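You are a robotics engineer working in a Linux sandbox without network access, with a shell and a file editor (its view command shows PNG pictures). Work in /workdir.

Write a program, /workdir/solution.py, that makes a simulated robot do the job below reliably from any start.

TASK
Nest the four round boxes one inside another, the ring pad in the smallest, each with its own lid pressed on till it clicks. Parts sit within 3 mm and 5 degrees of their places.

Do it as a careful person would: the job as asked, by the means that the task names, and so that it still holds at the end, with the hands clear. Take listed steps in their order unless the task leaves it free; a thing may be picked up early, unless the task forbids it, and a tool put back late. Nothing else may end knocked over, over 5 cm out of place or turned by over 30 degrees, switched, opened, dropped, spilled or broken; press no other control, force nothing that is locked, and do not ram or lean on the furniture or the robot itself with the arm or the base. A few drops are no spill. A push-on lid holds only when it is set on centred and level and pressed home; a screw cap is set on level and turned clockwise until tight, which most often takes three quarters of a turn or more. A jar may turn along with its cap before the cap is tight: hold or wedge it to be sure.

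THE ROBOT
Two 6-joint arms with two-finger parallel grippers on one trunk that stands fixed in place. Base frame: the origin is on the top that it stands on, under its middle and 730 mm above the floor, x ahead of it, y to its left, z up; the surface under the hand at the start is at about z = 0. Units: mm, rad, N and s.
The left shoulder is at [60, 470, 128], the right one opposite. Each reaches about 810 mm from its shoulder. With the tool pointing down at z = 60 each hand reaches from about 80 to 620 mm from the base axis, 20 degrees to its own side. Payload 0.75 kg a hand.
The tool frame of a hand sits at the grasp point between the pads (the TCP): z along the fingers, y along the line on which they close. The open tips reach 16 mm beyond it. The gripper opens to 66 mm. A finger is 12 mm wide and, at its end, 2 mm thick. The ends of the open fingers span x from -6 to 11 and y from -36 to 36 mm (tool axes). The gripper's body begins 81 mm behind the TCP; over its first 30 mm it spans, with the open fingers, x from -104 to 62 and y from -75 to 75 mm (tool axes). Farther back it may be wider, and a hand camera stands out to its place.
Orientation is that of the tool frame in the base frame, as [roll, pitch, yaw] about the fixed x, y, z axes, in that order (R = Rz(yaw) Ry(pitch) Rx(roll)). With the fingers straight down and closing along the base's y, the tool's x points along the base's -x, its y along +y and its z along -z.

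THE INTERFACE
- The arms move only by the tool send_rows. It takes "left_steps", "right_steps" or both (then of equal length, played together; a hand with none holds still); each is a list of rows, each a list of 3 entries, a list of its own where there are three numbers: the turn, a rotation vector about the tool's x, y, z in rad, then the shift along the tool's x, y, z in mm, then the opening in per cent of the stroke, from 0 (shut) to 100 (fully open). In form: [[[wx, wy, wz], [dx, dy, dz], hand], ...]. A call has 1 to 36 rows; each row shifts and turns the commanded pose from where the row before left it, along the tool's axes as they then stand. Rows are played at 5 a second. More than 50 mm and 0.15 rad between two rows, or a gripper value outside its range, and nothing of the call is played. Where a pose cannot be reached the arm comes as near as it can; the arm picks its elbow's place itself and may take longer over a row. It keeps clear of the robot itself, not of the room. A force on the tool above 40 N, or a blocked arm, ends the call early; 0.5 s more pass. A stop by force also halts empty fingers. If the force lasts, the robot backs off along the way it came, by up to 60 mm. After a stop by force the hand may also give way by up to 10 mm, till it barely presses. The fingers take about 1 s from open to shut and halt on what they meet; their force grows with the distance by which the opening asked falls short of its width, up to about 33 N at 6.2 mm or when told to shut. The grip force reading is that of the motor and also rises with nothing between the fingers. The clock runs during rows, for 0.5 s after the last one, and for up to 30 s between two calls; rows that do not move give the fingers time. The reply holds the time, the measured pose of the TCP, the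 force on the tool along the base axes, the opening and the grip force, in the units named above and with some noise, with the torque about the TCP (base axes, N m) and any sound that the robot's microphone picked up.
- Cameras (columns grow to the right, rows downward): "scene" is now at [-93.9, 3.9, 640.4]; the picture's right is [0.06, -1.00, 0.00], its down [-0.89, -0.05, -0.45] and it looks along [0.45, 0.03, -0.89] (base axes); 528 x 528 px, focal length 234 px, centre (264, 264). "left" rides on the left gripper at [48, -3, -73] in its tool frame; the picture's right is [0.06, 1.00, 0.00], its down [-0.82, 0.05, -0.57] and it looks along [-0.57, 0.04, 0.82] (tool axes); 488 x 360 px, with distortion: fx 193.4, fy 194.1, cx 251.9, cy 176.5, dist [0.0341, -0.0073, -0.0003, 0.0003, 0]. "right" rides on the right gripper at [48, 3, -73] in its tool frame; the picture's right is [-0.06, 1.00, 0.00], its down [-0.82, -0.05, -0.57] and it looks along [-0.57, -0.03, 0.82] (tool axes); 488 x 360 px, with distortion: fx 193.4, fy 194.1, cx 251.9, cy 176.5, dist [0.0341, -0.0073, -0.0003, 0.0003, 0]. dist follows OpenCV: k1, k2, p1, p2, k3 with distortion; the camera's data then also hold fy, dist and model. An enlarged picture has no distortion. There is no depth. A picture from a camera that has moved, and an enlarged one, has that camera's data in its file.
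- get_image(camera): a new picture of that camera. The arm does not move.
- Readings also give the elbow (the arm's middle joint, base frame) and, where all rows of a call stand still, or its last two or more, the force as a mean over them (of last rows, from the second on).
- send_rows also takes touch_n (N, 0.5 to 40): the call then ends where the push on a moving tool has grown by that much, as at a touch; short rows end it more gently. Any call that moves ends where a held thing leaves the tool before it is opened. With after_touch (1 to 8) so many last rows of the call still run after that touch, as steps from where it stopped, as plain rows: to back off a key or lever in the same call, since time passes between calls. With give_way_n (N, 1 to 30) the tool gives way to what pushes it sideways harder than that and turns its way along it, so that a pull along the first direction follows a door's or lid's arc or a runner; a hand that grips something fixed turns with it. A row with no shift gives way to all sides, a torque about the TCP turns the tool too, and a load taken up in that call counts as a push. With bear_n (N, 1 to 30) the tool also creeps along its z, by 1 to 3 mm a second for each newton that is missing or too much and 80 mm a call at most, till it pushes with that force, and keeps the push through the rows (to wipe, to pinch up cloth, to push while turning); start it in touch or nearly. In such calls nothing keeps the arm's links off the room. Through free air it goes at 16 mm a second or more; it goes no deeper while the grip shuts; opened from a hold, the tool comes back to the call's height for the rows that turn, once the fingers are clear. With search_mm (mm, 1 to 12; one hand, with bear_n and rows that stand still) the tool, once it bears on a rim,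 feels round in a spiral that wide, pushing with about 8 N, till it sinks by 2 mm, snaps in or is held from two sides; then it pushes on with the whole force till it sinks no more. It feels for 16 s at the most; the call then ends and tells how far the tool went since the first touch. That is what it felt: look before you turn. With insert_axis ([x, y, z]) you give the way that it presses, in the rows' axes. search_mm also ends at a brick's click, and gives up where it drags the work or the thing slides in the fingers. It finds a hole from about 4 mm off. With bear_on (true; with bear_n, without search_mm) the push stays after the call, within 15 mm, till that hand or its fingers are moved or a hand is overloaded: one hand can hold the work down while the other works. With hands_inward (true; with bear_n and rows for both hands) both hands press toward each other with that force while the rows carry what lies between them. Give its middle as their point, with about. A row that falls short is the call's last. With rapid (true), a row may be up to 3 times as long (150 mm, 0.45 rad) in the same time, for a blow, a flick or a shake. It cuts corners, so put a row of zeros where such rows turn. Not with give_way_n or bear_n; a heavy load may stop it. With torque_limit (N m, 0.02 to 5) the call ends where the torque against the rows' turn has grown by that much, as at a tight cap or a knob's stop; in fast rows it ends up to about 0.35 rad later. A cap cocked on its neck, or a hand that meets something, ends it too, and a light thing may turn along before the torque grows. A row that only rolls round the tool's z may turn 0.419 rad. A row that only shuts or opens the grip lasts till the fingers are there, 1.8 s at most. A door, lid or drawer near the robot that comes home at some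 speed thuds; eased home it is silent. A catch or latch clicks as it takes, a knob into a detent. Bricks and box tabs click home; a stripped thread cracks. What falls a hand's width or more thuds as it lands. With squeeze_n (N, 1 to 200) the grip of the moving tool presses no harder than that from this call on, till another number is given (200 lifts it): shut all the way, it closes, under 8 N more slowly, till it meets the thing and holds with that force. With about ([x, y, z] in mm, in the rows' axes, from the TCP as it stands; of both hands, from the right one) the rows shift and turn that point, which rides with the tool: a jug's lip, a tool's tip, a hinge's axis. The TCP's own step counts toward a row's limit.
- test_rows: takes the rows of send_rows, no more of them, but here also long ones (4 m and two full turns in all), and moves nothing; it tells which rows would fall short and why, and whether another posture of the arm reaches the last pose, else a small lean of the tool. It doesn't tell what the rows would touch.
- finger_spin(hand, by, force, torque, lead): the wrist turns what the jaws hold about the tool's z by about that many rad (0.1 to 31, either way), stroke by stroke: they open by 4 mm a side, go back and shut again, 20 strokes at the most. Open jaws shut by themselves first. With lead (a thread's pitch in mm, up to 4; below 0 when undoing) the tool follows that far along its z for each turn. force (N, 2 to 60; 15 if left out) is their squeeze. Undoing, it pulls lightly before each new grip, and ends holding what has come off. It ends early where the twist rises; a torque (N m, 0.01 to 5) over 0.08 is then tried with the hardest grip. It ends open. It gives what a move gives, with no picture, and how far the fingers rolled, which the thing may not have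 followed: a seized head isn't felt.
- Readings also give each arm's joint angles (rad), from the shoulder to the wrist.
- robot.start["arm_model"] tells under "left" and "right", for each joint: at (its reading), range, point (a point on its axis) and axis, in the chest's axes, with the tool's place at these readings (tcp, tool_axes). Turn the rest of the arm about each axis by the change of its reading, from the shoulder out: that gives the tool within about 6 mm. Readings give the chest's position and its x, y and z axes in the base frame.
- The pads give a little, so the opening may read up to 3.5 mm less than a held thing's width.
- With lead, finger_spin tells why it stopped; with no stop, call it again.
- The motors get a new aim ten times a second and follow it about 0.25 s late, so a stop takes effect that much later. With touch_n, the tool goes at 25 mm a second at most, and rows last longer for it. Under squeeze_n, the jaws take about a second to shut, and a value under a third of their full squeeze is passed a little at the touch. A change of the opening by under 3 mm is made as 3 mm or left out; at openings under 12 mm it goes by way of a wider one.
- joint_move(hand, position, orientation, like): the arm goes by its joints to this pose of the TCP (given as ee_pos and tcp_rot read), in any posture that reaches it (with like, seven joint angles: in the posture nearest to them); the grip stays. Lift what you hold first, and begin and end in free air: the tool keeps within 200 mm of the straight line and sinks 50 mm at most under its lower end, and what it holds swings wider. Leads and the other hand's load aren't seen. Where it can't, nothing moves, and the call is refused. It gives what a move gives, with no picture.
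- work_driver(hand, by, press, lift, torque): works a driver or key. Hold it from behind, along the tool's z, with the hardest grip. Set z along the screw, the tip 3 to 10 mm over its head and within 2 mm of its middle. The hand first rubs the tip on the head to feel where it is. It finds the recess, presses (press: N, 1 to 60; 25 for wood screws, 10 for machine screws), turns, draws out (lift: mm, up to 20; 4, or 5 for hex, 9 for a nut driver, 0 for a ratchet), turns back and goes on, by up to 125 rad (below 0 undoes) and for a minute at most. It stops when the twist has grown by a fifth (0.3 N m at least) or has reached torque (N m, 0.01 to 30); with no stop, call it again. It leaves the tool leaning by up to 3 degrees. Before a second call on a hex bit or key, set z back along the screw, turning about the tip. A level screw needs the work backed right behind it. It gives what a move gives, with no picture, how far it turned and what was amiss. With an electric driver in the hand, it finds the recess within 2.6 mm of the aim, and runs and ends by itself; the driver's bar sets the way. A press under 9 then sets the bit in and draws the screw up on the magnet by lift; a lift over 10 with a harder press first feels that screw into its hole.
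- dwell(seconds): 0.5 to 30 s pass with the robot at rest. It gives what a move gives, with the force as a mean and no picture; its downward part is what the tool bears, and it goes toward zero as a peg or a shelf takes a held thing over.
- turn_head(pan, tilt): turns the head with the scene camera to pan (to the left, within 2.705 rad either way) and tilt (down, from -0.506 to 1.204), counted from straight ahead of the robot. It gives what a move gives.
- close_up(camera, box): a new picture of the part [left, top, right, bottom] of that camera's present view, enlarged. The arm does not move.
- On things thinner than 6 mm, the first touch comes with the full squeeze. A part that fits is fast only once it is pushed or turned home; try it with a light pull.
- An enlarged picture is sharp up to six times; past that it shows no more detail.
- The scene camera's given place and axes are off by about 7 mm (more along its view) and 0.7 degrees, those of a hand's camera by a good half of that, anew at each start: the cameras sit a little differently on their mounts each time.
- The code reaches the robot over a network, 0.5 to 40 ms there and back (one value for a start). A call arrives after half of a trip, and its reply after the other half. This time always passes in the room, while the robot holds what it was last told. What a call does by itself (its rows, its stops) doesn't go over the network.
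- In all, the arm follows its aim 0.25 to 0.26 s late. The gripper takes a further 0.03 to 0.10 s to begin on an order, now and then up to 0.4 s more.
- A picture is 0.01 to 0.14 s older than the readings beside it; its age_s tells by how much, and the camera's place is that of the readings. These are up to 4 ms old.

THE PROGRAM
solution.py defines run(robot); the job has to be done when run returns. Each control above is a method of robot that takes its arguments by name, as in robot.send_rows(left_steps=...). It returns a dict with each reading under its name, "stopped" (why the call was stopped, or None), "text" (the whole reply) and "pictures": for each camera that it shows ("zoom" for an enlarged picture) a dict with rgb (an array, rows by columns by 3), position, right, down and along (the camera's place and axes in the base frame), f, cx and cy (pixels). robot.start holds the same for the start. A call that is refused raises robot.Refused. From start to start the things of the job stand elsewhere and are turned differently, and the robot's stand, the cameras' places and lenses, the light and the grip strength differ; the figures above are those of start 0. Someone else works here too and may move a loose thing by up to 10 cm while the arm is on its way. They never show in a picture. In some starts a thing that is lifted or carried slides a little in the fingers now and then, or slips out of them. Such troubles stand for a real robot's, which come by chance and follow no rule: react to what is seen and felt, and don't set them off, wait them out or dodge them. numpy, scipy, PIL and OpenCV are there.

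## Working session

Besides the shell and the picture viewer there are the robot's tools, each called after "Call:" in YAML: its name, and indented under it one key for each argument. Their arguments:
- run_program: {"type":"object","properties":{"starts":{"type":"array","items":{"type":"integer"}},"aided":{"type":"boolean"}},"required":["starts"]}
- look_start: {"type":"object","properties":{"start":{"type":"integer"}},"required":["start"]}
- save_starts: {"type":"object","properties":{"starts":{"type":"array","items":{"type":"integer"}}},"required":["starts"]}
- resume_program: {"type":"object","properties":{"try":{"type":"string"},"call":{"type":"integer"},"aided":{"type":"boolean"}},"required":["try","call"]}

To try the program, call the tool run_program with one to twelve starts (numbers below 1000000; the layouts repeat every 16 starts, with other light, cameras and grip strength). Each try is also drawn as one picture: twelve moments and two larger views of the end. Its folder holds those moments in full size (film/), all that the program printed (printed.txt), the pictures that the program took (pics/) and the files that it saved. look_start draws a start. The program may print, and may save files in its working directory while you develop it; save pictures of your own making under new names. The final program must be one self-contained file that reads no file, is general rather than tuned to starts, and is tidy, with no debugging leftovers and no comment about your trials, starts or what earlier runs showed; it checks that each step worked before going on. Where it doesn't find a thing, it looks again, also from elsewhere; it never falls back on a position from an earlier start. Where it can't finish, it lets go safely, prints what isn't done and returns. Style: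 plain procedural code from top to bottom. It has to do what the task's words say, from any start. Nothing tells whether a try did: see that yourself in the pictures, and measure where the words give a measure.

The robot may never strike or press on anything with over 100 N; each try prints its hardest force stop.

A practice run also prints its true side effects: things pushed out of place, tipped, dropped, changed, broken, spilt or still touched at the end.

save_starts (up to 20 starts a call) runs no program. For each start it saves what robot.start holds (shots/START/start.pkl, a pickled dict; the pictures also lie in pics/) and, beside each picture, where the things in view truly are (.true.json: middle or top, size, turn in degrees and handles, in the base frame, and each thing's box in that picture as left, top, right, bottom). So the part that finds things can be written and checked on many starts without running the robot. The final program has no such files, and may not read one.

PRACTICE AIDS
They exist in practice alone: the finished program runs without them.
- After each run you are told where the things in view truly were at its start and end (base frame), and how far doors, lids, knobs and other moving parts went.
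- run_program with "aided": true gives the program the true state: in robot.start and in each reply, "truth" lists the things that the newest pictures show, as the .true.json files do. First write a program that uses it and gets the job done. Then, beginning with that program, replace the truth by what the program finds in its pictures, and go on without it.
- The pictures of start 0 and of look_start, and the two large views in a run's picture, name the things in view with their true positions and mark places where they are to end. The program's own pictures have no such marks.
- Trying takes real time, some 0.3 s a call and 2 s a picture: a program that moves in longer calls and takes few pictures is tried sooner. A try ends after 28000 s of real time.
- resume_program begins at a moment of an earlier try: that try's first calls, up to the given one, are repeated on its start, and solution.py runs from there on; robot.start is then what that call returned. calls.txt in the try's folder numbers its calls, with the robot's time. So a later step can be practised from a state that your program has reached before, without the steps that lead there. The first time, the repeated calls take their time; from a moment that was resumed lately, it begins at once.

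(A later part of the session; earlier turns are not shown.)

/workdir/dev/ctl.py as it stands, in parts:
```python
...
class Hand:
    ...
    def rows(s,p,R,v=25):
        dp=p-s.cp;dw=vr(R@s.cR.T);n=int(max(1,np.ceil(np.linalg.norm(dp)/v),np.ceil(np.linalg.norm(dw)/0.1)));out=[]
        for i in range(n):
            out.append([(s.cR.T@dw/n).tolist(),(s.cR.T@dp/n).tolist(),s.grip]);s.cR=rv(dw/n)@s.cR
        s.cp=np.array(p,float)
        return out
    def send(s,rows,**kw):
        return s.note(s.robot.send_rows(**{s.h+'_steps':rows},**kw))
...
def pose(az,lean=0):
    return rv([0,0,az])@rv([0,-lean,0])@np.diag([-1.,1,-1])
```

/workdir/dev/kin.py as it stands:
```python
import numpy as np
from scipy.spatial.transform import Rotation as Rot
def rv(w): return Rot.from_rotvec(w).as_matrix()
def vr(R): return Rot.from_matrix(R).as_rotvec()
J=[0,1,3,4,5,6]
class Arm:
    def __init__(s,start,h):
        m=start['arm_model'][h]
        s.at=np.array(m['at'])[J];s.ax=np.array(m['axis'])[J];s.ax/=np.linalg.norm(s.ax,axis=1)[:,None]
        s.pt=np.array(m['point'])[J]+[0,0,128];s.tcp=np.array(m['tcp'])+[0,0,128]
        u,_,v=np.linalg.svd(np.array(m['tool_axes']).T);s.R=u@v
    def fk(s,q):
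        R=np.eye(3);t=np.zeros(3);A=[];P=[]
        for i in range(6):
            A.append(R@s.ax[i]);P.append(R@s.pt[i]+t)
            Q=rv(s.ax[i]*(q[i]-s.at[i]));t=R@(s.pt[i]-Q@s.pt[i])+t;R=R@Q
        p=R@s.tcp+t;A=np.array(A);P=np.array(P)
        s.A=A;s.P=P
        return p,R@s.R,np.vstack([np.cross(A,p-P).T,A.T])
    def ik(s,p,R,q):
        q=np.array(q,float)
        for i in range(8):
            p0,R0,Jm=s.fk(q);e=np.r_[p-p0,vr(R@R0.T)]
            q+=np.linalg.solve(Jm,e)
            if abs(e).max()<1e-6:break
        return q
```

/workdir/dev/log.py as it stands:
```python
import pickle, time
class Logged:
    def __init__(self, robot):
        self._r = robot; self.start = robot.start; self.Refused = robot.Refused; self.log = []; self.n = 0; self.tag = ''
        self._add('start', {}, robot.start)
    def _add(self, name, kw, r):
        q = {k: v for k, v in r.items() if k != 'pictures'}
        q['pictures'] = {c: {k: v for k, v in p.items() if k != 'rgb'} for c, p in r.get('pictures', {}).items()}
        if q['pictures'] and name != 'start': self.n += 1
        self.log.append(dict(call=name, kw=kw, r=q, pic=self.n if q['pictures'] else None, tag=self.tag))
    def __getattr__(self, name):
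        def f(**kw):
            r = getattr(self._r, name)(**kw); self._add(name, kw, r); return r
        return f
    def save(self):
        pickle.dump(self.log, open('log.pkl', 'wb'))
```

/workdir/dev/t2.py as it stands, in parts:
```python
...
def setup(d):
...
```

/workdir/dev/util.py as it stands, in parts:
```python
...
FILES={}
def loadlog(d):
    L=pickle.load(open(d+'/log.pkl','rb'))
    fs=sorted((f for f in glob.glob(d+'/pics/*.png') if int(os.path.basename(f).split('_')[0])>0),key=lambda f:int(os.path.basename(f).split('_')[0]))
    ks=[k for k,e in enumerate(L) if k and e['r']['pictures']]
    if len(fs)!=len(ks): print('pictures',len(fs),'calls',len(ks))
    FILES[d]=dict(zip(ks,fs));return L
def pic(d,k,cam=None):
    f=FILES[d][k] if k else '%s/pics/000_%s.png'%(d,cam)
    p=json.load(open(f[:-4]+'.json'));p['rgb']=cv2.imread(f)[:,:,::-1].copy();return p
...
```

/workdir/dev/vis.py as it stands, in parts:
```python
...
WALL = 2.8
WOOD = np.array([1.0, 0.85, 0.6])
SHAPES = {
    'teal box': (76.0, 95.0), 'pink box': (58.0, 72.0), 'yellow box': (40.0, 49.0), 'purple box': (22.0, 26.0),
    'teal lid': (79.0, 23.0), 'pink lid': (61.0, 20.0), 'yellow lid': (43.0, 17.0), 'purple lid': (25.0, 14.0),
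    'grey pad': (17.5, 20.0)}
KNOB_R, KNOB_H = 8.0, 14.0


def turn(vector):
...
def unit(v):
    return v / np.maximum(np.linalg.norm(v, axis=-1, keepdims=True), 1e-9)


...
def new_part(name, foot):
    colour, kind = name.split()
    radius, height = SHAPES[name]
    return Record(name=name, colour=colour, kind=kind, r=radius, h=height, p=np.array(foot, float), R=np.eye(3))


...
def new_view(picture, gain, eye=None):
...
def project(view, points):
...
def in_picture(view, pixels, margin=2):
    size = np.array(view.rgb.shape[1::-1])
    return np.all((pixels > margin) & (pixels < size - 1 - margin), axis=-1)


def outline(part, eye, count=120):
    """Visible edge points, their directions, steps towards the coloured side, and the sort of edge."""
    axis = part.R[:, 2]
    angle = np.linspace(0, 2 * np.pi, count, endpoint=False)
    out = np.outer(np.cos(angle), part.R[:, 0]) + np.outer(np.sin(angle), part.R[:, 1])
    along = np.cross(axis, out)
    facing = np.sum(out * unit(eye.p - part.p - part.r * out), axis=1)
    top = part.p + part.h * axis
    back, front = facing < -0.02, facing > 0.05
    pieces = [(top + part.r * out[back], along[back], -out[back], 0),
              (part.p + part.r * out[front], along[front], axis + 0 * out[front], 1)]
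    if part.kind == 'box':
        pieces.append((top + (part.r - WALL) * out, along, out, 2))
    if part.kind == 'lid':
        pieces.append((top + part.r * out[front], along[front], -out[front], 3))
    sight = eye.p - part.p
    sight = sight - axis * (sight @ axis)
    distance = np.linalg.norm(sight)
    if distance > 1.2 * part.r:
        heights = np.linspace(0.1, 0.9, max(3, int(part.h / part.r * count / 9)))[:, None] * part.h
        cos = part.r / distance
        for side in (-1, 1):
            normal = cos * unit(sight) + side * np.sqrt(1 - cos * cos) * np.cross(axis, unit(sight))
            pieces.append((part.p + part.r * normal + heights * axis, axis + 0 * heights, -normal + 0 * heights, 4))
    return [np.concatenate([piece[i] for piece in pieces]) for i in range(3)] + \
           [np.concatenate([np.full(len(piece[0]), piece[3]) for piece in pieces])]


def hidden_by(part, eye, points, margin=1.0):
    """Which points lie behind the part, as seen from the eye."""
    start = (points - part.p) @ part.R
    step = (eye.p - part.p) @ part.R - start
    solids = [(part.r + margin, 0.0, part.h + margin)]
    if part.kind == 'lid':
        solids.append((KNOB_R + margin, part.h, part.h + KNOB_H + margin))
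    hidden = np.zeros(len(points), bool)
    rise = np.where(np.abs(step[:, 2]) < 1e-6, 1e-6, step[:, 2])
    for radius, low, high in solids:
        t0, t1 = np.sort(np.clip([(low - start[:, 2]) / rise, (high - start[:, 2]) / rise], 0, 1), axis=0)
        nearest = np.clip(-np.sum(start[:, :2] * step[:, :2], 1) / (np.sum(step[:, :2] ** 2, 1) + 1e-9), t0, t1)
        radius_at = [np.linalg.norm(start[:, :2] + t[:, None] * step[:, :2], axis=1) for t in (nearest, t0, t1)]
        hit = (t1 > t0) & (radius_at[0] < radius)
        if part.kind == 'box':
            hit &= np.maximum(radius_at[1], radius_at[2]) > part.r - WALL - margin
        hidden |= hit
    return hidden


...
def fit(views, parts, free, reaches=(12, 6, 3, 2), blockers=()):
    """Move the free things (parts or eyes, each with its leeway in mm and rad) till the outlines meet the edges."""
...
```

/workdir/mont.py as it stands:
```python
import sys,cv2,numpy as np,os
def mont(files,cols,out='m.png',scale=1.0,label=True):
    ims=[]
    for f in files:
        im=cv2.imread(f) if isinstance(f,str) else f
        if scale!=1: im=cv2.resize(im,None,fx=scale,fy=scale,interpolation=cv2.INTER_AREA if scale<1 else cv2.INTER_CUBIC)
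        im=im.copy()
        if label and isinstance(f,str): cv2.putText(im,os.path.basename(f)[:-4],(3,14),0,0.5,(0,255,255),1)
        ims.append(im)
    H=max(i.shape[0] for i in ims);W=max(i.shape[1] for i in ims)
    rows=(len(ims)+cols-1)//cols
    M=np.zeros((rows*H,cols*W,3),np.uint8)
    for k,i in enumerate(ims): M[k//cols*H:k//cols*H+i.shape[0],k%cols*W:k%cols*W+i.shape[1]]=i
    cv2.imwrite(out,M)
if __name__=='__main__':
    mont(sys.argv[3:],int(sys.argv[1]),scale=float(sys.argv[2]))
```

```bash
cd /workdir/dev; cat > t3.py <<'E'
from t2 import *
import time
# shape calibration: per part radial offsets per edge sort and height
S=[setup(d) for d in sys.argv[1:]]
names=list(SHAPES)
for it in range(3):
  for which in ('scene','hand','both'):
    rowsA=[];rowsb=[];N=len(names)*5;prior=[1/1.0**2]*N;idx={}
    for L,T,parts,eye,views,hv,fp in S:
        free=[(eye,[10]*3+[.02]*3)]+fp+[(v.eye,[15]*3+[.08]*3) for v in hv]
        r=fit(views+hv,parts,free,(3,2))
        for t,l in free: idx[id(t)]=N;N+=6;prior+=list(1/np.array(l)**2)
        for e in r.found:
            sc=e.view.eye is eye
            if which=='scene' and not sc or which=='hand' and sc: continue
            if not sc and e.view.tag=='base': continue
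            if not sc and np.linalg.norm(e.view.eye.p-e.part.p)>260: continue
            rowsA.append(e)
    A=[];b=[]
    for e in rowsA:
        B=np.zeros((len(e.offset),N),np.float32)
        for t,sg in ((e.part,1),(e.view.eye,-1)):
            i=idx[id(t)];B[:,i:i+6]=sg*np.hstack([e.slope,np.cross(e.points-t.p,e.slope)])
        ax=e.part.R[:,2];d=e.points-e.part.p;out=unit(d-np.outer(d@ax,ax));j=names.index(e.part.name)*5
        gr=np.sum(e.slope*out,1);gz=e.slope@ax
        for s,c in ((0,0),(1,1),(4,1),(2,2),(3,0)): B[e.sort==s,j+c]=gr[e.sort==s]
        m=np.isin(e.sort,(0,2,3));B[m,j+3]=gz[m]
        A.append(B);b.append(e.offset)
    A=np.vstack(A);b=np.concatenate(b);x=np.zeros(N)
    for k in range(6):
        w=(1/(1+((b-A@x)/.8)**2)**2).astype(np.float32)
        x=np.linalg.solve((A.T@(A*w[:,None])).astype(float)+np.diag(prior),A.T@(w*b))
    print(which,np.median(abs(b)),np.median(abs(b-A@x)))
    for j,n in enumerate(names):
        r_,h_=SHAPES[n];print('  %-11s rtop %.2f rbot %.2f rin %.2f h %.2f'%(n,r_+x[5*j],r_+x[5*j+1],r_-WALL+x[5*j+2],h_+x[5*j+3]))
  break
E
python3 t3.py ../runs/006_start5 ../runs/006_start14
```

```text
scene 0.321841475404279 0.1189365588966782
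  teal box    rtop 75.62 rbot 76.01 rin 73.31 h 95.33
  pink box    rtop 57.71 rbot 58.09 rin 54.97 h 72.31
  yellow box  rtop 39.55 rbot 39.95 rin 36.93 h 49.20
  purple box  rtop 21.66 rbot 21.87 rin 18.92 h 25.77
  teal lid    rtop 79.34 rbot 79.25 rin 76.20 h 22.27
  pink lid    rtop 61.36 rbot 61.15 rin 58.20 h 20.17
  yellow lid  rtop 43.44 rbot 43.18 rin 40.20 h 17.05
  purple lid  rtop 25.21 rbot 24.81 rin 22.20 h 13.44
  grey pad    rtop 17.41 rbot 17.62 rin 14.70 h 18.69
hand 0.19969887785910742 0.11060987760733684
  teal box    rtop 75.89 rbot 75.98 rin 73.37 h 95.53
  pink box    rtop 58.00 rbot 58.00 rin 55.28 h 71.99
  yellow box  rtop 39.52 rbot 40.06 rin 36.68 h 49.13
  purple box  rtop 21.76 rbot 21.93 rin 19.17 h 25.58
  teal lid    rtop 79.01 rbot 79.00 rin 76.20 h 23.00
  pink lid    rtop 61.11 rbot 61.00 rin 58.20 h 20.06
  yellow lid  rtop 42.84 rbot 42.57 rin 40.20 h 16.80
  purple lid  rtop 25.03 rbot 24.61 rin 22.20 h 13.06
  grey pad    rtop 17.46 rbot 17.60 rin 14.70 h 19.32
both 0.24690706498046902 0.1192445549612301
  teal box    rtop 75.81 rbot 76.00 rin 73.32 h 95.37
  pink box    rtop 57.73 rbot 58.12 rin 54.99 h 72.34
  yellow box  rtop 39.62 rbot 39.95 rin 36.93 h 49.20
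  purple box  rtop 21.67 rbot 21.87 rin 18.94 h 25.76
  teal lid    rtop 79.38 rbot 79.32 rin 76.20 h 22.23
  pink lid    rtop 61.37 rbot 61.15 rin 58.20 h 20.19
  yellow lid  rtop 43.45 rbot 43.22 rin 40.20 h 17.02
  purple lid  rtop 25.21 rbot 24.82 rin 22.20 h 13.38
  grey pad    rtop 17.41 rbot 17.57 rin 14.70 h 19.02
```

```bash
cd /workdir/dev; python3 - <<'E'
s=open('vis.py').read()
a=s.index("SHAPES = {");b=s.index("KNOB_R, KNOB_H")
s=s[:a]+"""SHAPES = {
    'teal box': (76.0, 75.75, 73.3, 95.35), 'pink box': (58.05, 57.75, 55.0, 72.3),
    'yellow box': (40.0, 39.6, 36.95, 49.2), 'purple box': (21.9, 21.7, 18.95, 25.75),
    'teal lid': (79.25, 79.35, 0, 22.25), 'pink lid': (61.15, 61.35, 0, 20.15),
    'yellow lid': (43.2, 43.45, 0, 17.0), 'purple lid': (24.8, 25.2, 0, 13.4),
    'grey pad': (17.55, 17.4, 0, 19.0)}
"""+s[b:]
s=s.replace("radius, height = SHAPES[name]","radius, top, inner, height = SHAPES[name]").replace("r=radius, h=height,","r=radius, top=top, inner=inner, h=height,")
s=s.replace("top + part.r * out[back]","top + part.top * out[back]").replace("top + part.r * out[front]","top + part.top * out[front]").replace("(part.r - WALL) * out","part.inner * out").replace("part.r - WALL - margin","part.inner - margin")
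open('vis.py','w').write(s)
E
cat > t4.py <<'E'
from t2 import *
from scipy.optimize import least_squares
D=[]
for d in sys.argv[1:]:
    L,T,parts,eye,views,hv,fp=setup(d)
    fit(views+hv,parts,[(eye,[10]*3+[.02]*3)]+fp+[(v.eye,[15]*3+[.08]*3) for v in hv],(3,2,2))
    for h in ('left','right'):
        obs=[]
        for v in hv:
            if v.h!=h: continue
            tp=np.array(v.r[h+'_ee_pos']);tR=Rotation.from_euler('xyz',v.r[h+'_tcp_rot']).as_matrix()
            obs.append(dict(tp=tp,tR=tR,q=np.array(v.r[h+'_joint angles']),e0=v.e0,e=(v.eye.p,v.eye.R),tag=v.tag))
        D.append((d,h,L[0]['r'],obs))
pickle.dump(D,open('obs.pkl','wb'))
E
python3 t4.py ../runs/006_start5 ../runs/006_start14
cat > t5.py <<'E'
from util import *
from kin import *
from scipy.optimize import least_squares
for d,h,st,obs in pickle.load(open('obs.pkl','rb')):
    A=Arm(st,h)
    mp=np.array([o['tR'].T@(o['e0'][0]-o['tp']) for o in obs]);mR=Rot.from_matrix([o['tR'].T@o['e0'][1] for o in obs]).mean().as_matrix()
    print(d,h,mp.mean(0),mp.std(0),np.std([vr(mR.T@o['tR'].T@o['e0'][1]) for o in obs],0)*1000);mp=mp.mean(0)
    for o in obs:
        R=o['e0'][1]@mR.T;o['qq']=A.ik(o['e0'][0]-R@mp,R,o['q'][J]);A.fk(o['qq'])
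        wp=A.P[4];o['g']=np.array([np.cross(A.A[i],wp-A.P[i])[2] for i in (1,2)]+[np.cross(A.A[i],o['tp']-A.P[i])[2] for i in (3,4)])/400
    def res(x,sig):
        out=[]
        for o in obs:
            dq=x[:6].copy();dq[1:5]+=x[12:16]*o['g']
            p,R,_=A.fk(o['qq']+dq);c=p+R@(mp+x[6:9]);cR=R@rv(x[9:12])@mR
            c=rv(x[19:22])@(c-A.pt[0])+A.pt[0]+x[16:19];cR=rv(x[19:22])@cR
            out.append(np.r_[(c-o['e'][0])/.2,vr(cR@o['e'][1].T)/.001])
        return np.r_[np.ravel(out),x/sig]
    for name,sig in (('q+mount',[.05]*6+[5]*3+[.008]*3+[1e-6]*4+[1e-3]*3+[1e-6]*3),('+sag',[.05]*6+[5]*3+[.008]*3+[.02]*4+[1e-3]*3+[1e-6]*3),('+base',[.05]*6+[5]*3+[.008]*3+[.02]*4+[4]*3+[.01]*3)):
        sig=np.array(sig);x=least_squares(res,np.zeros(22),args=(sig,),x_scale=sig).x
        r=res(x,sig)[:-22].reshape(-1,6)*[.2,.2,.2,1,1,1]
        print(name,'rms',r.std(0),'max',abs(r).max(0));print('    dq',x[:6]*1000,'mount',x[6:9],x[9:12]*1000,'sag',x[12:16]*1000,'base',x[16:19],x[19:]*1000)
E
python3 t5.py
```

```text
../runs/006_start5 left [ 47.95  -2.11 -72.61] [0.23 0.13 0.16] [0.55 0.65 0.57]
q+mount rms [0.38 0.38 0.54 0.89 1.59 0.38] max [1.3  1.01 2.47 2.95 6.47 1.32]
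    dq [ 26.03  -8.45   9.85 -39.82 -47.87 -30.12] mount [ 2.69  0.18 -0.57] [-1.09  0.27  0.74] sag [-0. -0.  0.  0.] base [-0.  0.  0.] [ 0. -0. -0.]
+sag rms [0.36 0.38 0.37 1.29 1.89 0.38] max [1.21 0.97 1.6  5.32 8.73 1.35]
    dq [ 26.17 -20.54  -9.33 -40.   -46.23 -30.05] mount [2.49 0.16 0.31] [-0.97  0.86  0.74] sag [ -9.06 -24.62   7.12  -3.62] base [-0.  0.  0.] [ 0. -0. -0.]
+base rms [0.14 0.15 0.21 0.44 1.17 0.43] max [0.34 0.4  0.67 1.46 5.88 1.  ]
    dq [ 14.88   5.67  -2.67 -43.37 -59.59 -39.94] mount [1.55 1.73 0.63] [-1.36 -0.25  0.8 ] sag [  5.62 -10.17  10.01   1.84] base [-9.41  1.39  7.34] [ 6.18  7.89 -0.6 ]
../runs/006_start5 right [ 48.24   3.54 -71.82] [0.29 0.21 0.14] [0.65 0.6  0.6 ]
q+mount rms [0.2  0.25 0.44 0.71 1.26 0.47] max [0.58 0.68 1.68 2.12 3.96 1.27]
    dq [  4.95   1.54   1.15  -3.22 -14.12   5.75] mount [-4.46  3.46  6.47] [-1.95  2.46 -0.32] sag [-0. -0.  0. -0.] base [-0. -0.  0.] [-0. -0.  0.]
+sag rms [0.2  0.23 0.37 0.77 1.37 0.49] max [0.52 0.72 1.6  3.24 5.43 1.28]
    dq [  4.97  -9.09  12.19  -3.35 -11.59   5.77] mount [-4.58  3.49  7.52] [-2.    2.93 -0.32] sag [ -8.08  17.51   1.91 -10.34] base [-0. -0.  0.] [-0. -0.  0.]
+base rms [0.18 0.18 0.21 0.54 1.11 0.56] max [0.37 0.54 0.52 1.92 4.11 1.88]
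    dq [  3.56  10.69   8.3    3.2  -24.16   4.39] mount [-5.15  3.53  8.79] [-2.86  2.99 -0.37] sag [ 1.97  8.   -2.59 -9.24] base [-0.13 -3.12  6.71] [-4.71 -5.82  0.14]
../runs/006_start14 left [ 47.13  -3.56 -72.46] [0.23 0.22 0.11] [0.68 0.67 0.52]
q+mount rms [0.24 0.18 0.35 0.75 1.08 0.66] max [0.84 0.53 1.41 3.31 5.13 2.43]
    dq [-1.88  0.9   0.39  0.4   3.57 -8.67] mount [-5.24 -1.89  6.06] [2.63 1.56 0.49] sag [-0. -0.  0.  0.] base [-0.  0.  0.] [ 0. -0.  0.]
+sag rms [0.23 0.18 0.33 0.86 1.14 0.67] max [0.79 0.54 1.25 3.95 5.57 2.43]
    dq [ -1.86   0.51 -19.1    0.39   2.86  -8.65] mount [-5.28 -1.89  5.92] [2.61 1.68 0.49] sag [ -0.13 -27.17   6.37   0.14] base [-0.  0.  0.] [ 0. -0.  0.]
+base rms [0.14 0.14 0.17 0.53 0.83 0.54] max [0.35 0.33 0.46 1.41 3.79 1.3 ]
    dq [ -0.54  23.66 -12.81   5.89  -7.25  -7.6 ] mount [-6.16 -2.37  5.7 ] [2.95 1.81 0.53] sag [ 10.74 -15.38   9.7    6.13] base [0.38 4.75 4.9 ] [ 4.54 -4.17  0.02]
../runs/006_start14 right [ 46.79   2.46 -71.56] [0.2  0.25 0.12] [0.69 0.61 0.55]
q+mount rms [0.35 0.46 0.67 1.42 1.17 0.61] max [1.43 1.47 2.75 5.59 3.54 1.64]
    dq [  5.82 -15.07   5.78  12.77 -33.87  44.04] mount [-0.03  3.2   9.98] [ 0.75 -6.93  0.74] sag [-0. -0. -0. -0.] base [-0. -0. -0.] [-0. -0.  0.]
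+sag rms [0.34 0.44 0.4  2.07 1.52 0.62] max [ 1.17  1.29  1.54 10.36  5.63  1.64]
    dq [  5.82 -31.88 -25.41  12.57 -30.77  44.1 ] mount [-0.33  3.28 11.59] [ 0.77 -5.97  0.73] sag [-12.15 -39.21 -14.5  -18.5 ] base [-0. -0. -0.] [0. 0. 0.]
+base rms [0.19 0.2  0.19 0.77 0.8  0.51] max [0.43 0.49 0.48 3.48 2.58 2.08]
    dq [ -3.51  -4.14 -10.04   7.2  -38.83  34.64] mount [-1.76  2.    8.61] [ 1.6  -7.52  0.64] sag [ 3.97 -0.73  4.44 -1.47] base [-10.27  -2.73   3.72] [-9.63 12.66 -0.14]
```

```bash
cd /workdir; cat > dev/e3.py <<'E'
np.set_printoptions(precision=1,suppress=True,linewidth=200)
def zoom(robot,P,half=44):
    p=robot.start['pictures']['scene'];d=np.array(P)-p['position']
    c=[p['cx']+p['f']*d@p['right']/(d@p['along']),p['cy']+p['f']*d@p['down']/(d@p['along'])]
    return robot.close_up(camera='scene',box=[int(c[0]-half),int(c[1]-half),int(c[0]+half),int(c[1]+half)])
Z=[[0,0,0],[0,0,0]]
def run(robot):
    robot=Logged(robot)
    try:
        Hs={h:Hand(robot,h) for h in ('left','right')}
        for h,sg in (('left',-1),('right',1)):
            H=Hs[h]
            H.send(H.rows(np.array([240,-sg*120,190]),pose(0,-0.2)))
            for g in (100,60,25,0):
                H.grip=g;robot.tag='grip%d'%g;H.send([Z+[g]]*3);robot.close_up(camera=h,box=[150,70,350,218])
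            H.grip=100;H.send([Z+[100]]*3);robot.get_image(camera=h)
            if h=='left': H.send(H.rows(np.array([330,480,200]),pose(0)))
        H=Hs['right']
        H.send(H.rows(np.array([250,-60,150]),pose(1.0)))
        for j,amp in enumerate(np.array([14,45,28,16,16,16])*1e-3):
            qc=H.A.ik(H.cp,H.cR,H.q)
            for a in [-1,-.7,-.4,-.2,0,.2,.4,.6,.8,1,.7,.4,.2,0,-.2,-.4,-.6,-.8,-1,0]:
                robot.tag='j%d %f'%(j,a*amp)
                H.send(H.rows(*H.A.fk(qc+np.eye(6)[j]*a*amp)[:2]))
        P=np.array([220,0,250.]);ray=P-robot.start['pictures']['scene']['position'];ray/=np.linalg.norm(ray)
        z=np.array([0,1.,0]);z-=ray*(z@ray);z/=np.linalg.norm(z)
        R=np.array([ray,np.cross(z,ray),z]).T
        H.send(H.rows(np.array([250,-60,230]),pose(1.4)))
        H.send(H.rows(P,R));H.send([Z+[100]]*3)
        robot.tag='profile'
        zoom(robot,P-z*45);zoom(robot,P-z*70,90)
        H.send([Z+[0]]*3);zoom(robot,P-z*45)
        H.send(H.rows(P,R@rv([0,0,1.57])));zoom(robot,P-z*45);zoom(robot,P-z*70,90)
    finally: robot.save()
E
cat dev/log.py dev/kin.py dev/ctl.py dev/e3.py > solution.py
```

```text
(no output)
```

Call:
run_program:
  starts: [5,14]

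```text
start 5: the program ran to its end; ended at 124 s after 154 calls; force stops 0; side effects: none; picture: runs/008_start5/film.png
truly, at the start (base frame, mm): pink round box middle [170.0, -280.0, 45.0], turned -28.0 degrees; yellow round box middle [390.0, 170.0, 34.0], turned -90.0 degrees; purple round box middle [190.0, -120.0, 22.0], turned -90.0 degrees; ring pad middle [147.0, -23.0, 20.0], turned 41.0 degrees; teal round lid middle [219.0, 325.0, 28.0], turned 31.0 degrees; pink round lid middle [392.0, -256.0, 26.0], turned -48.0 degrees; yellow round lid middle [426.0, 288.0, 25.0], turned 28.0 degrees; purple round lid middle [405.0, -105.0, 23.0], turned -90.0 degrees; teal round box middle [295.0, 5.0, 57.0], turned -90.0 degrees; round box board middle [295.0, 5.0, 5.0], turned 90.0 degrees
truly, at the end (base frame, mm): pink round box middle [170.0, -280.0, 45.0], turned -28.0 degrees; yellow round box middle [390.0, 170.0, 34.0], turned -90.0 degrees; purple round box middle [190.0, -120.0, 22.0], turned -90.0 degrees; ring pad middle [147.0, -23.0, 20.0], turned 41.0 degrees; teal round lid middle [219.0, 325.0, 28.0], turned 31.0 degrees; pink round lid middle [392.0, -256.0, 26.0], turned -48.0 degrees; yellow round lid middle [426.0, 288.0, 25.0], turned 28.0 degrees; purple round lid middle [405.0, -105.0, 23.0], turned -90.0 degrees; teal round box middle [295.0, 5.0, 57.0], turned -90.0 degrees; round box board middle [295.0, 5.0, 5.0], turned 90.0 degrees

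start 14: the program ran to its end; ended at 126 s after 154 calls; force stops 0; side effects: none; picture: runs/008_start14/film.png
truly, at the start (base frame, mm): pink round box middle [127.0, -276.0, 44.0], turned 149.0 degrees; yellow round box middle [439.0, 66.0, 34.0], turned -23.0 degrees; purple round box middle [183.0, -140.0, 22.0], turned -117.0 degrees; ring pad middle [145.0, -15.0, 20.0], turned -153.0 degrees; teal round lid middle [217.0, 234.0, 28.0], turned -78.0 degrees; pink round lid middle [378.0, -177.0, 26.0], turned 97.0 degrees; yellow round lid middle [435.0, 235.0, 25.0], turned 123.0 degrees; purple round lid middle [260.0, -201.0, 23.0], turned 98.0 degrees; teal round box middle [295.0, 5.0, 57.0], turned -90.0 degrees; round box board middle [295.0, 5.0, 5.0], turned 90.0 degrees
truly, at the end (base frame, mm): pink round box middle [127.0, -276.0, 44.0], turned 149.0 degrees; yellow round box middle [439.0, 66.0, 34.0], turned -23.0 degrees; purple round box middle [183.0, -140.0, 22.0], turned -117.0 degrees; ring pad middle [145.0, -15.0, 20.0], turned -153.0 degrees; teal round lid middle [217.0, 234.0, 28.0], turned -78.0 degrees; pink round lid middle [378.0, -177.0, 26.0], turned 97.0 degrees; yellow round lid middle [435.0, 235.0, 25.0], turned 123.0 degrees; purple round lid middle [260.0, -201.0, 23.0], turned 98.0 degrees; teal round box middle [295.0, 5.0, 57.0], turned -90.0 degrees; round box board middle [295.0, 5.0, 5.0], turned 90.0 degrees
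```

```bash
cd /workdir/dev; cat > t6.py <<'E'
from util import *
from kin import *
np.set_printoptions(precision=1,formatter={'float':lambda x:'%5.1f'%x})
for d in sys.argv[1:]:
    L=loadlog(d);A=Arm(L[0]['r'],'right');h='right'
    for j in range(6):
        E=[e for e in L if e['tag'].startswith('j%d'%j)]
        Q=np.array([A.ik(np.array(e['r'][h+'_ee_pos']),Rot.from_euler('xyz',e['r'][h+'_tcp_rot']).as_matrix(),np.array(e['r'][h+'_joint angles'])[J]) for e in E])*1000
        if j in(0,1,2,3): print(j,'cmd',np.array([float(e['tag'].split()[1])*1000 for e in E]))
        print(j,'q  ',Q[:,j]-(Q[0,j]+Q[9,j])/2, 'others',np.ptp(Q,axis=0))
    print([e['r']['right_finger_gap'] for e in L if e['tag'].startswith('grip') and 'time' in e['r']])
fs=[FILES[sys.argv[1]][k] for k in sorted(FILES[sys.argv[1]])]
mont(fs[:4]+fs[5:9]+fs[10:14],4)
E
python3 t6.py ../runs/008_start5 ../runs/008_start14
```

```text
0 cmd [-14.0  -9.8  -5.6  -2.8   0.0   2.8   5.6   8.4  11.2  14.0   9.8   5.6   2.8   0.0  -2.8  -5.6  -8.4 -11.2 -14.0   0.0]
0 q   [-10.3 -12.5  -8.6  -5.4  -4.9   0.0   0.1   6.0   8.4  10.3  10.4   8.5   6.6   2.0  -0.4  -2.6  -6.4  -7.3 -13.1  -2.5] others [ 23.5   4.3   9.4   2.7   6.0   4.7]
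1 cmd [-45.0 -31.5 -18.0  -9.0   0.0   9.0  18.0  27.0  36.0  45.0  31.5  18.0   9.0   0.0  -9.0 -18.0 -27.0 -36.0 -45.0   0.0]
1 q   [-27.1 -28.9 -28.4 -28.0 -18.9  -9.1   2.8   8.6  23.3  27.1  27.3  25.6  26.2  18.3  14.0   1.9 -14.0 -14.8 -26.3 -19.2] others [  3.5  56.2   7.1   4.7   9.2   4.3]
2 cmd [-28.0 -19.6 -11.2  -5.6   0.0   5.6  11.2  16.8  22.4  28.0  19.6  11.2   5.6   0.0  -5.6 -11.2 -16.8 -22.4 -28.0   0.0]
2 q   [-18.1 -25.1 -24.1 -17.2 -11.4  -3.5   0.6   2.8  10.5  18.1  14.4   3.0   2.2  -2.7  -4.8 -15.0 -14.1 -14.2 -21.5 -13.8] others [  1.3   5.4  43.2   3.9  10.9   4.5]
3 cmd [-16.0 -11.2  -6.4  -3.2   0.0   3.2   6.4   9.6  12.8  16.0  11.2   6.4   3.2   0.0  -3.2  -6.4  -9.6 -12.8 -16.0   0.0]
3 q   [-11.3 -13.0  -5.4  -5.4  -0.2  -0.2   6.0   6.0  11.3  11.3  11.3  11.4  11.5   2.0   2.0   2.0  -7.9  -7.9  -8.0  -0.9] others [  2.8   3.2   5.2  24.5   4.6   6.2]
4 q   [-12.7 -15.5 -11.2  -9.0  -8.4   1.1   1.1   5.6   6.8  12.7  12.6  13.8  14.1   5.0   4.1   4.2  -0.6  -0.5 -13.0  -9.5] others [  2.3   3.1   8.2   5.6  29.5   6.5]
5 q   [-12.1 -12.0  -4.1  -2.1  -2.1   3.9   4.1   4.1  12.1  12.1  12.2   7.2   7.2   7.2   1.1  -2.0  -3.7  -8.7  -8.7  -1.6 -391.9 -3193.0 -3194.6] others [ 94.8 357.1 1017.0 2268.2 1033.1 3206.8]
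[65.9, 65.9, 65.9, 65.9, 65.9, 65.9, 65.9, 65.9, 40.0, 17.0, 0.0, 65.9, 65.9]
0 cmd [-14.0  -9.8  -5.6  -2.8   0.0   2.8   5.6   8.4  11.2  14.0   9.8   5.6   2.8   0.0  -2.8  -5.6  -8.4 -11.2 -14.0   0.0]
0 q   [-11.0 -11.1 -10.5  -7.1  -5.6  -1.0  -0.6   3.5   6.2  11.0  11.1   6.6   3.9   2.1  -2.0  -4.6  -8.5 -13.9 -15.1  -7.3] others [ 26.2   6.2   9.4   5.2   9.4   7.8]
1 cmd [-45.0 -31.5 -18.0  -9.0   0.0   9.0  18.0  27.0  36.0  45.0  31.5  18.0   9.0   0.0  -9.0 -18.0 -27.0 -36.0 -45.0   0.0]
1 q   [-23.6 -26.1 -26.3 -24.5 -13.4  -7.8   0.6   9.2  16.3  23.6  25.1  24.1  24.6  24.3  13.2   3.9  -4.3 -11.7 -22.7 -21.6] others [  1.8  51.4   4.5   3.3   7.4   2.3]
2 cmd [-28.0 -19.6 -11.2  -5.6   0.0   5.6  11.2  16.8  22.4  28.0  19.6  11.2   5.6   0.0  -5.6 -11.2 -16.8 -22.4 -28.0   0.0]
2 q   [-16.7 -15.3 -14.2 -13.1  -9.7  -2.5   2.1   6.1  16.1  16.7  14.5  10.9   3.3  -2.7  -4.3  -7.6 -13.2 -17.6 -23.3  -5.6] others [  1.9   9.8  39.9   3.0   7.6   2.2]
3 cmd [-16.0 -11.2  -6.4  -3.2   0.0   3.2   6.4   9.6  12.8  16.0  11.2   6.4   3.2   0.0  -3.2  -6.4  -9.6 -12.8 -16.0   0.0]
3 q   [-13.5 -13.2  -9.2  -7.9  -3.9  -0.9   1.1   4.4  10.6  13.5  13.5  11.4   1.1   1.4   1.4   1.4 -10.9 -10.9 -10.9  -9.8] others [  1.4   3.4   3.3  26.9   3.7   4.0]
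4 q   [-12.3  -6.1  -6.6  -6.9  -2.5   0.1   4.3   3.6   7.5  12.3  12.1  12.2   8.4   8.6   5.8   1.9  -3.6  -3.2  -8.2  -1.5] others [  1.8   2.2   3.9   5.6  24.5   3.1]
5 q   [-11.4 -13.2 -12.3  -9.4  -9.4  -3.4   4.8   4.6  11.4  11.4  11.5   7.6   8.8   7.7   5.7   3.7  -0.5  -2.5  -5.8   0.0 -396.9 -3197.3 -3197.8] others [101.8 349.0 1013.1 2270.0 999.1 3209.3]
[66.0, 66.0, 66.0, 66.0, 66.0, 66.0, 66.0, 66.0, 40.0, 16.1, 0.0, 65.7, 65.7]
```

View /workdir/dev/m.png

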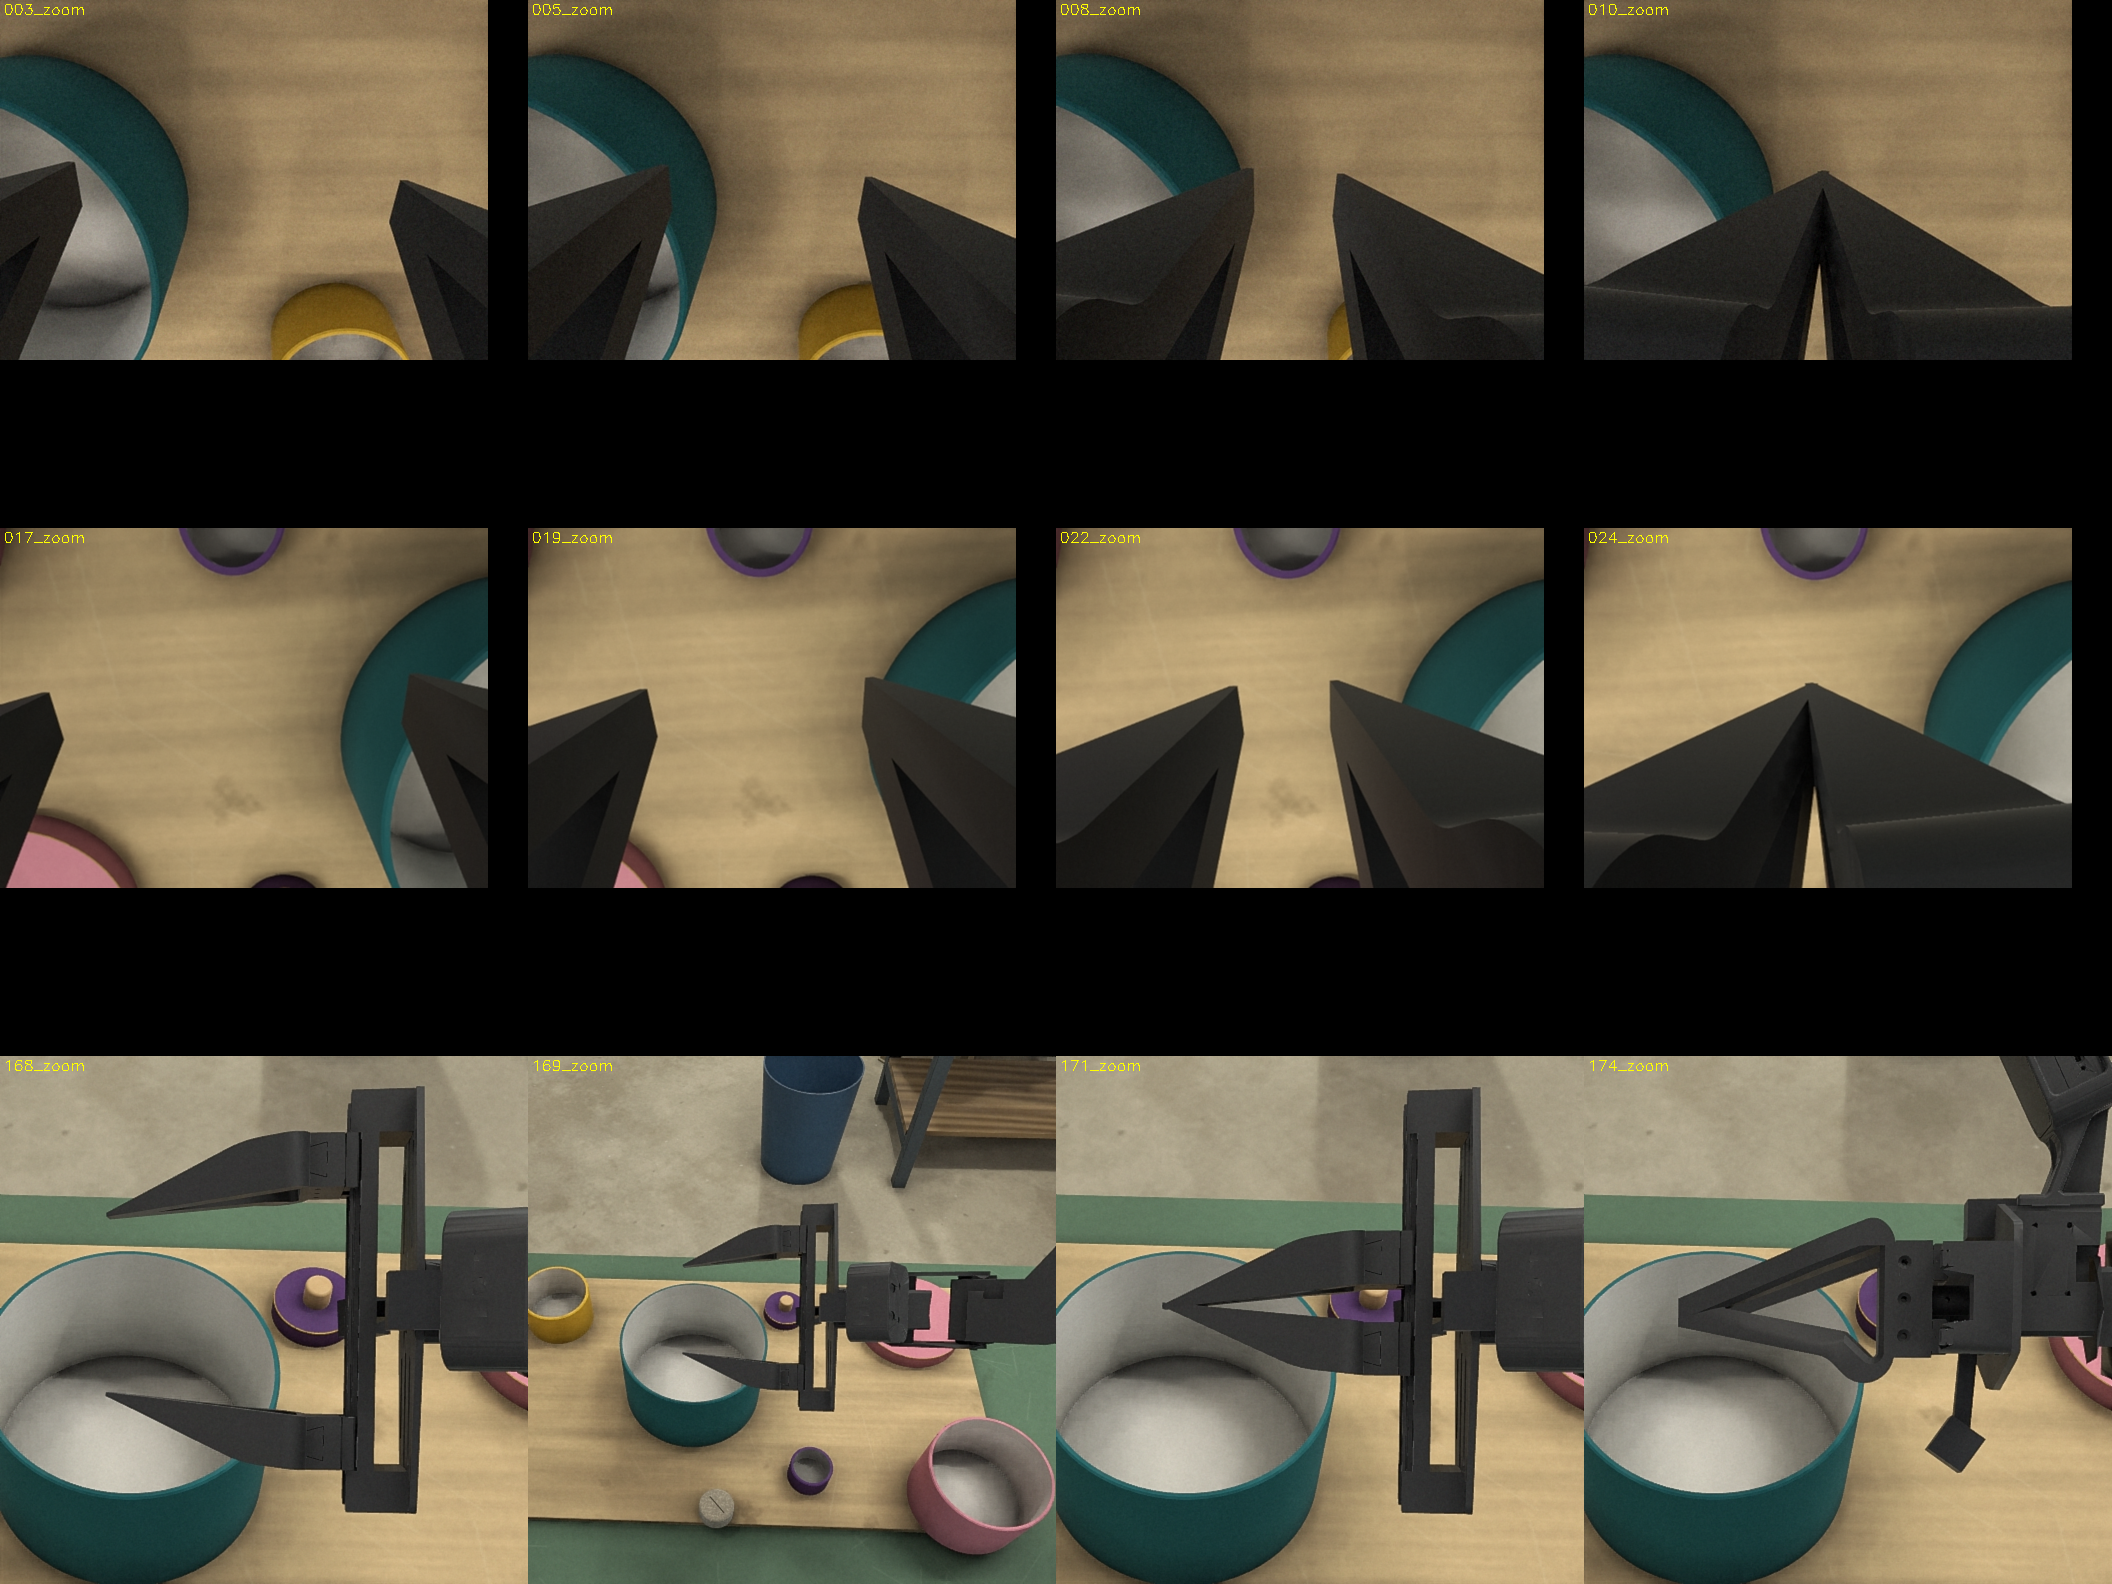

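```bash
cd /workdir/dev; cat > t7.py <<'E'
from util import *
import vis as V
from vis import *
from scipy.optimize import least_squares
# finger silhouettes: fit shared shape + per-camera mount offset
data=[]
for d in ('../runs/008_start5','../runs/008_start14'):
    L=loadlog(d)
    if d[-1]=='5': print([ (e['call'],list(e['r'].keys())[:6]) for e in L if e['call']=='get_image'][0])
    for k,e in enumerate(L):
        if e['call']=='close_up' and e['kw']['camera']!='scene':
            h=e['kw']['camera'];r=L[k-1]['r'];gap=r[h+'_finger_gap']
            if gap<5: continue
            v=new_view(pic(d,k),1.0)
            tp=np.array(r[h+'_ee_pos']);tR=Rotation.from_euler('xyz',r[h+'_tcp_rot']).as_matrix()
            v.eye.p=tR.T@(v.eye.p-tp)-[2.5,0,16];v.eye.R=tR.T@v.eye.R
            dark=((v.rgb.max(2)<62)&(np.ptp(v.rgb,axis=2)<14)).astype(np.uint8)
            dark=cv2.morphologyEx(dark,cv2.MORPH_OPEN,np.ones((3,3)))
            cs=sorted(cv2.findContours(dark,cv2.RETR_EXTERNAL,cv2.CHAIN_APPROX_NONE)[0],key=len)[-2:]
            P=np.vstack([c[:,0] for c in cs]).astype(float);P=P[in_picture(v,P,3)]
            data.append(((d,h),gap,v,P,v.eye.p.copy()))
keys=sorted(set(x[0] for x in data))
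def segs(s,gap):
    out=[]
    for sg in (-1,1):
        y=gap/2-s[0]
        a=np.array([s[1],sg*y,0]);b=np.array([-s[1],sg*y,0]);c=np.array([s[1],sg*(y+s[2]),0])
        out+=[(a,b),(b,b+25*np.array([-s[3],sg*s[4],-1])),(c,c+25*np.array([s[3],sg*s[5],-1])),(a,c)]
    return out
def res(x,lim):
    out=[]
    for key,gap,v,P,p0 in data:
        i=6+3*keys.index(key);v.eye.p=p0+x[i:i+3];D=[]
        for a,b in segs(x,gap):
            a,b=project(v,np.array([a,b]));t=np.clip((P-a)@(b-a)/((b-a)@(b-a)),0,1);D.append(np.linalg.norm(P-a-t[:,None]*(b-a),axis=1))
        out.append(np.minimum(np.min(D,0),lim))
    return np.r_[np.concatenate(out),(x[3]-.37)*300]
x=np.r_[2.3,5,1,.37,.125,.47,np.zeros(12)]
for lim in (40,20,8,3,1.5): x=least_squares(res,x,args=(lim,),loss='soft_l1').x
print(x[:6]);print(keys,x[6:].reshape(-1,3));r=res(x,1.5);print(np.mean(r<1.5),np.median(r[r<1.5]))
E
python3 t7.py
```

```text
Still running in the background as job /tmp/bash_jobs.1000/db18d423652b (pid 1788).
```

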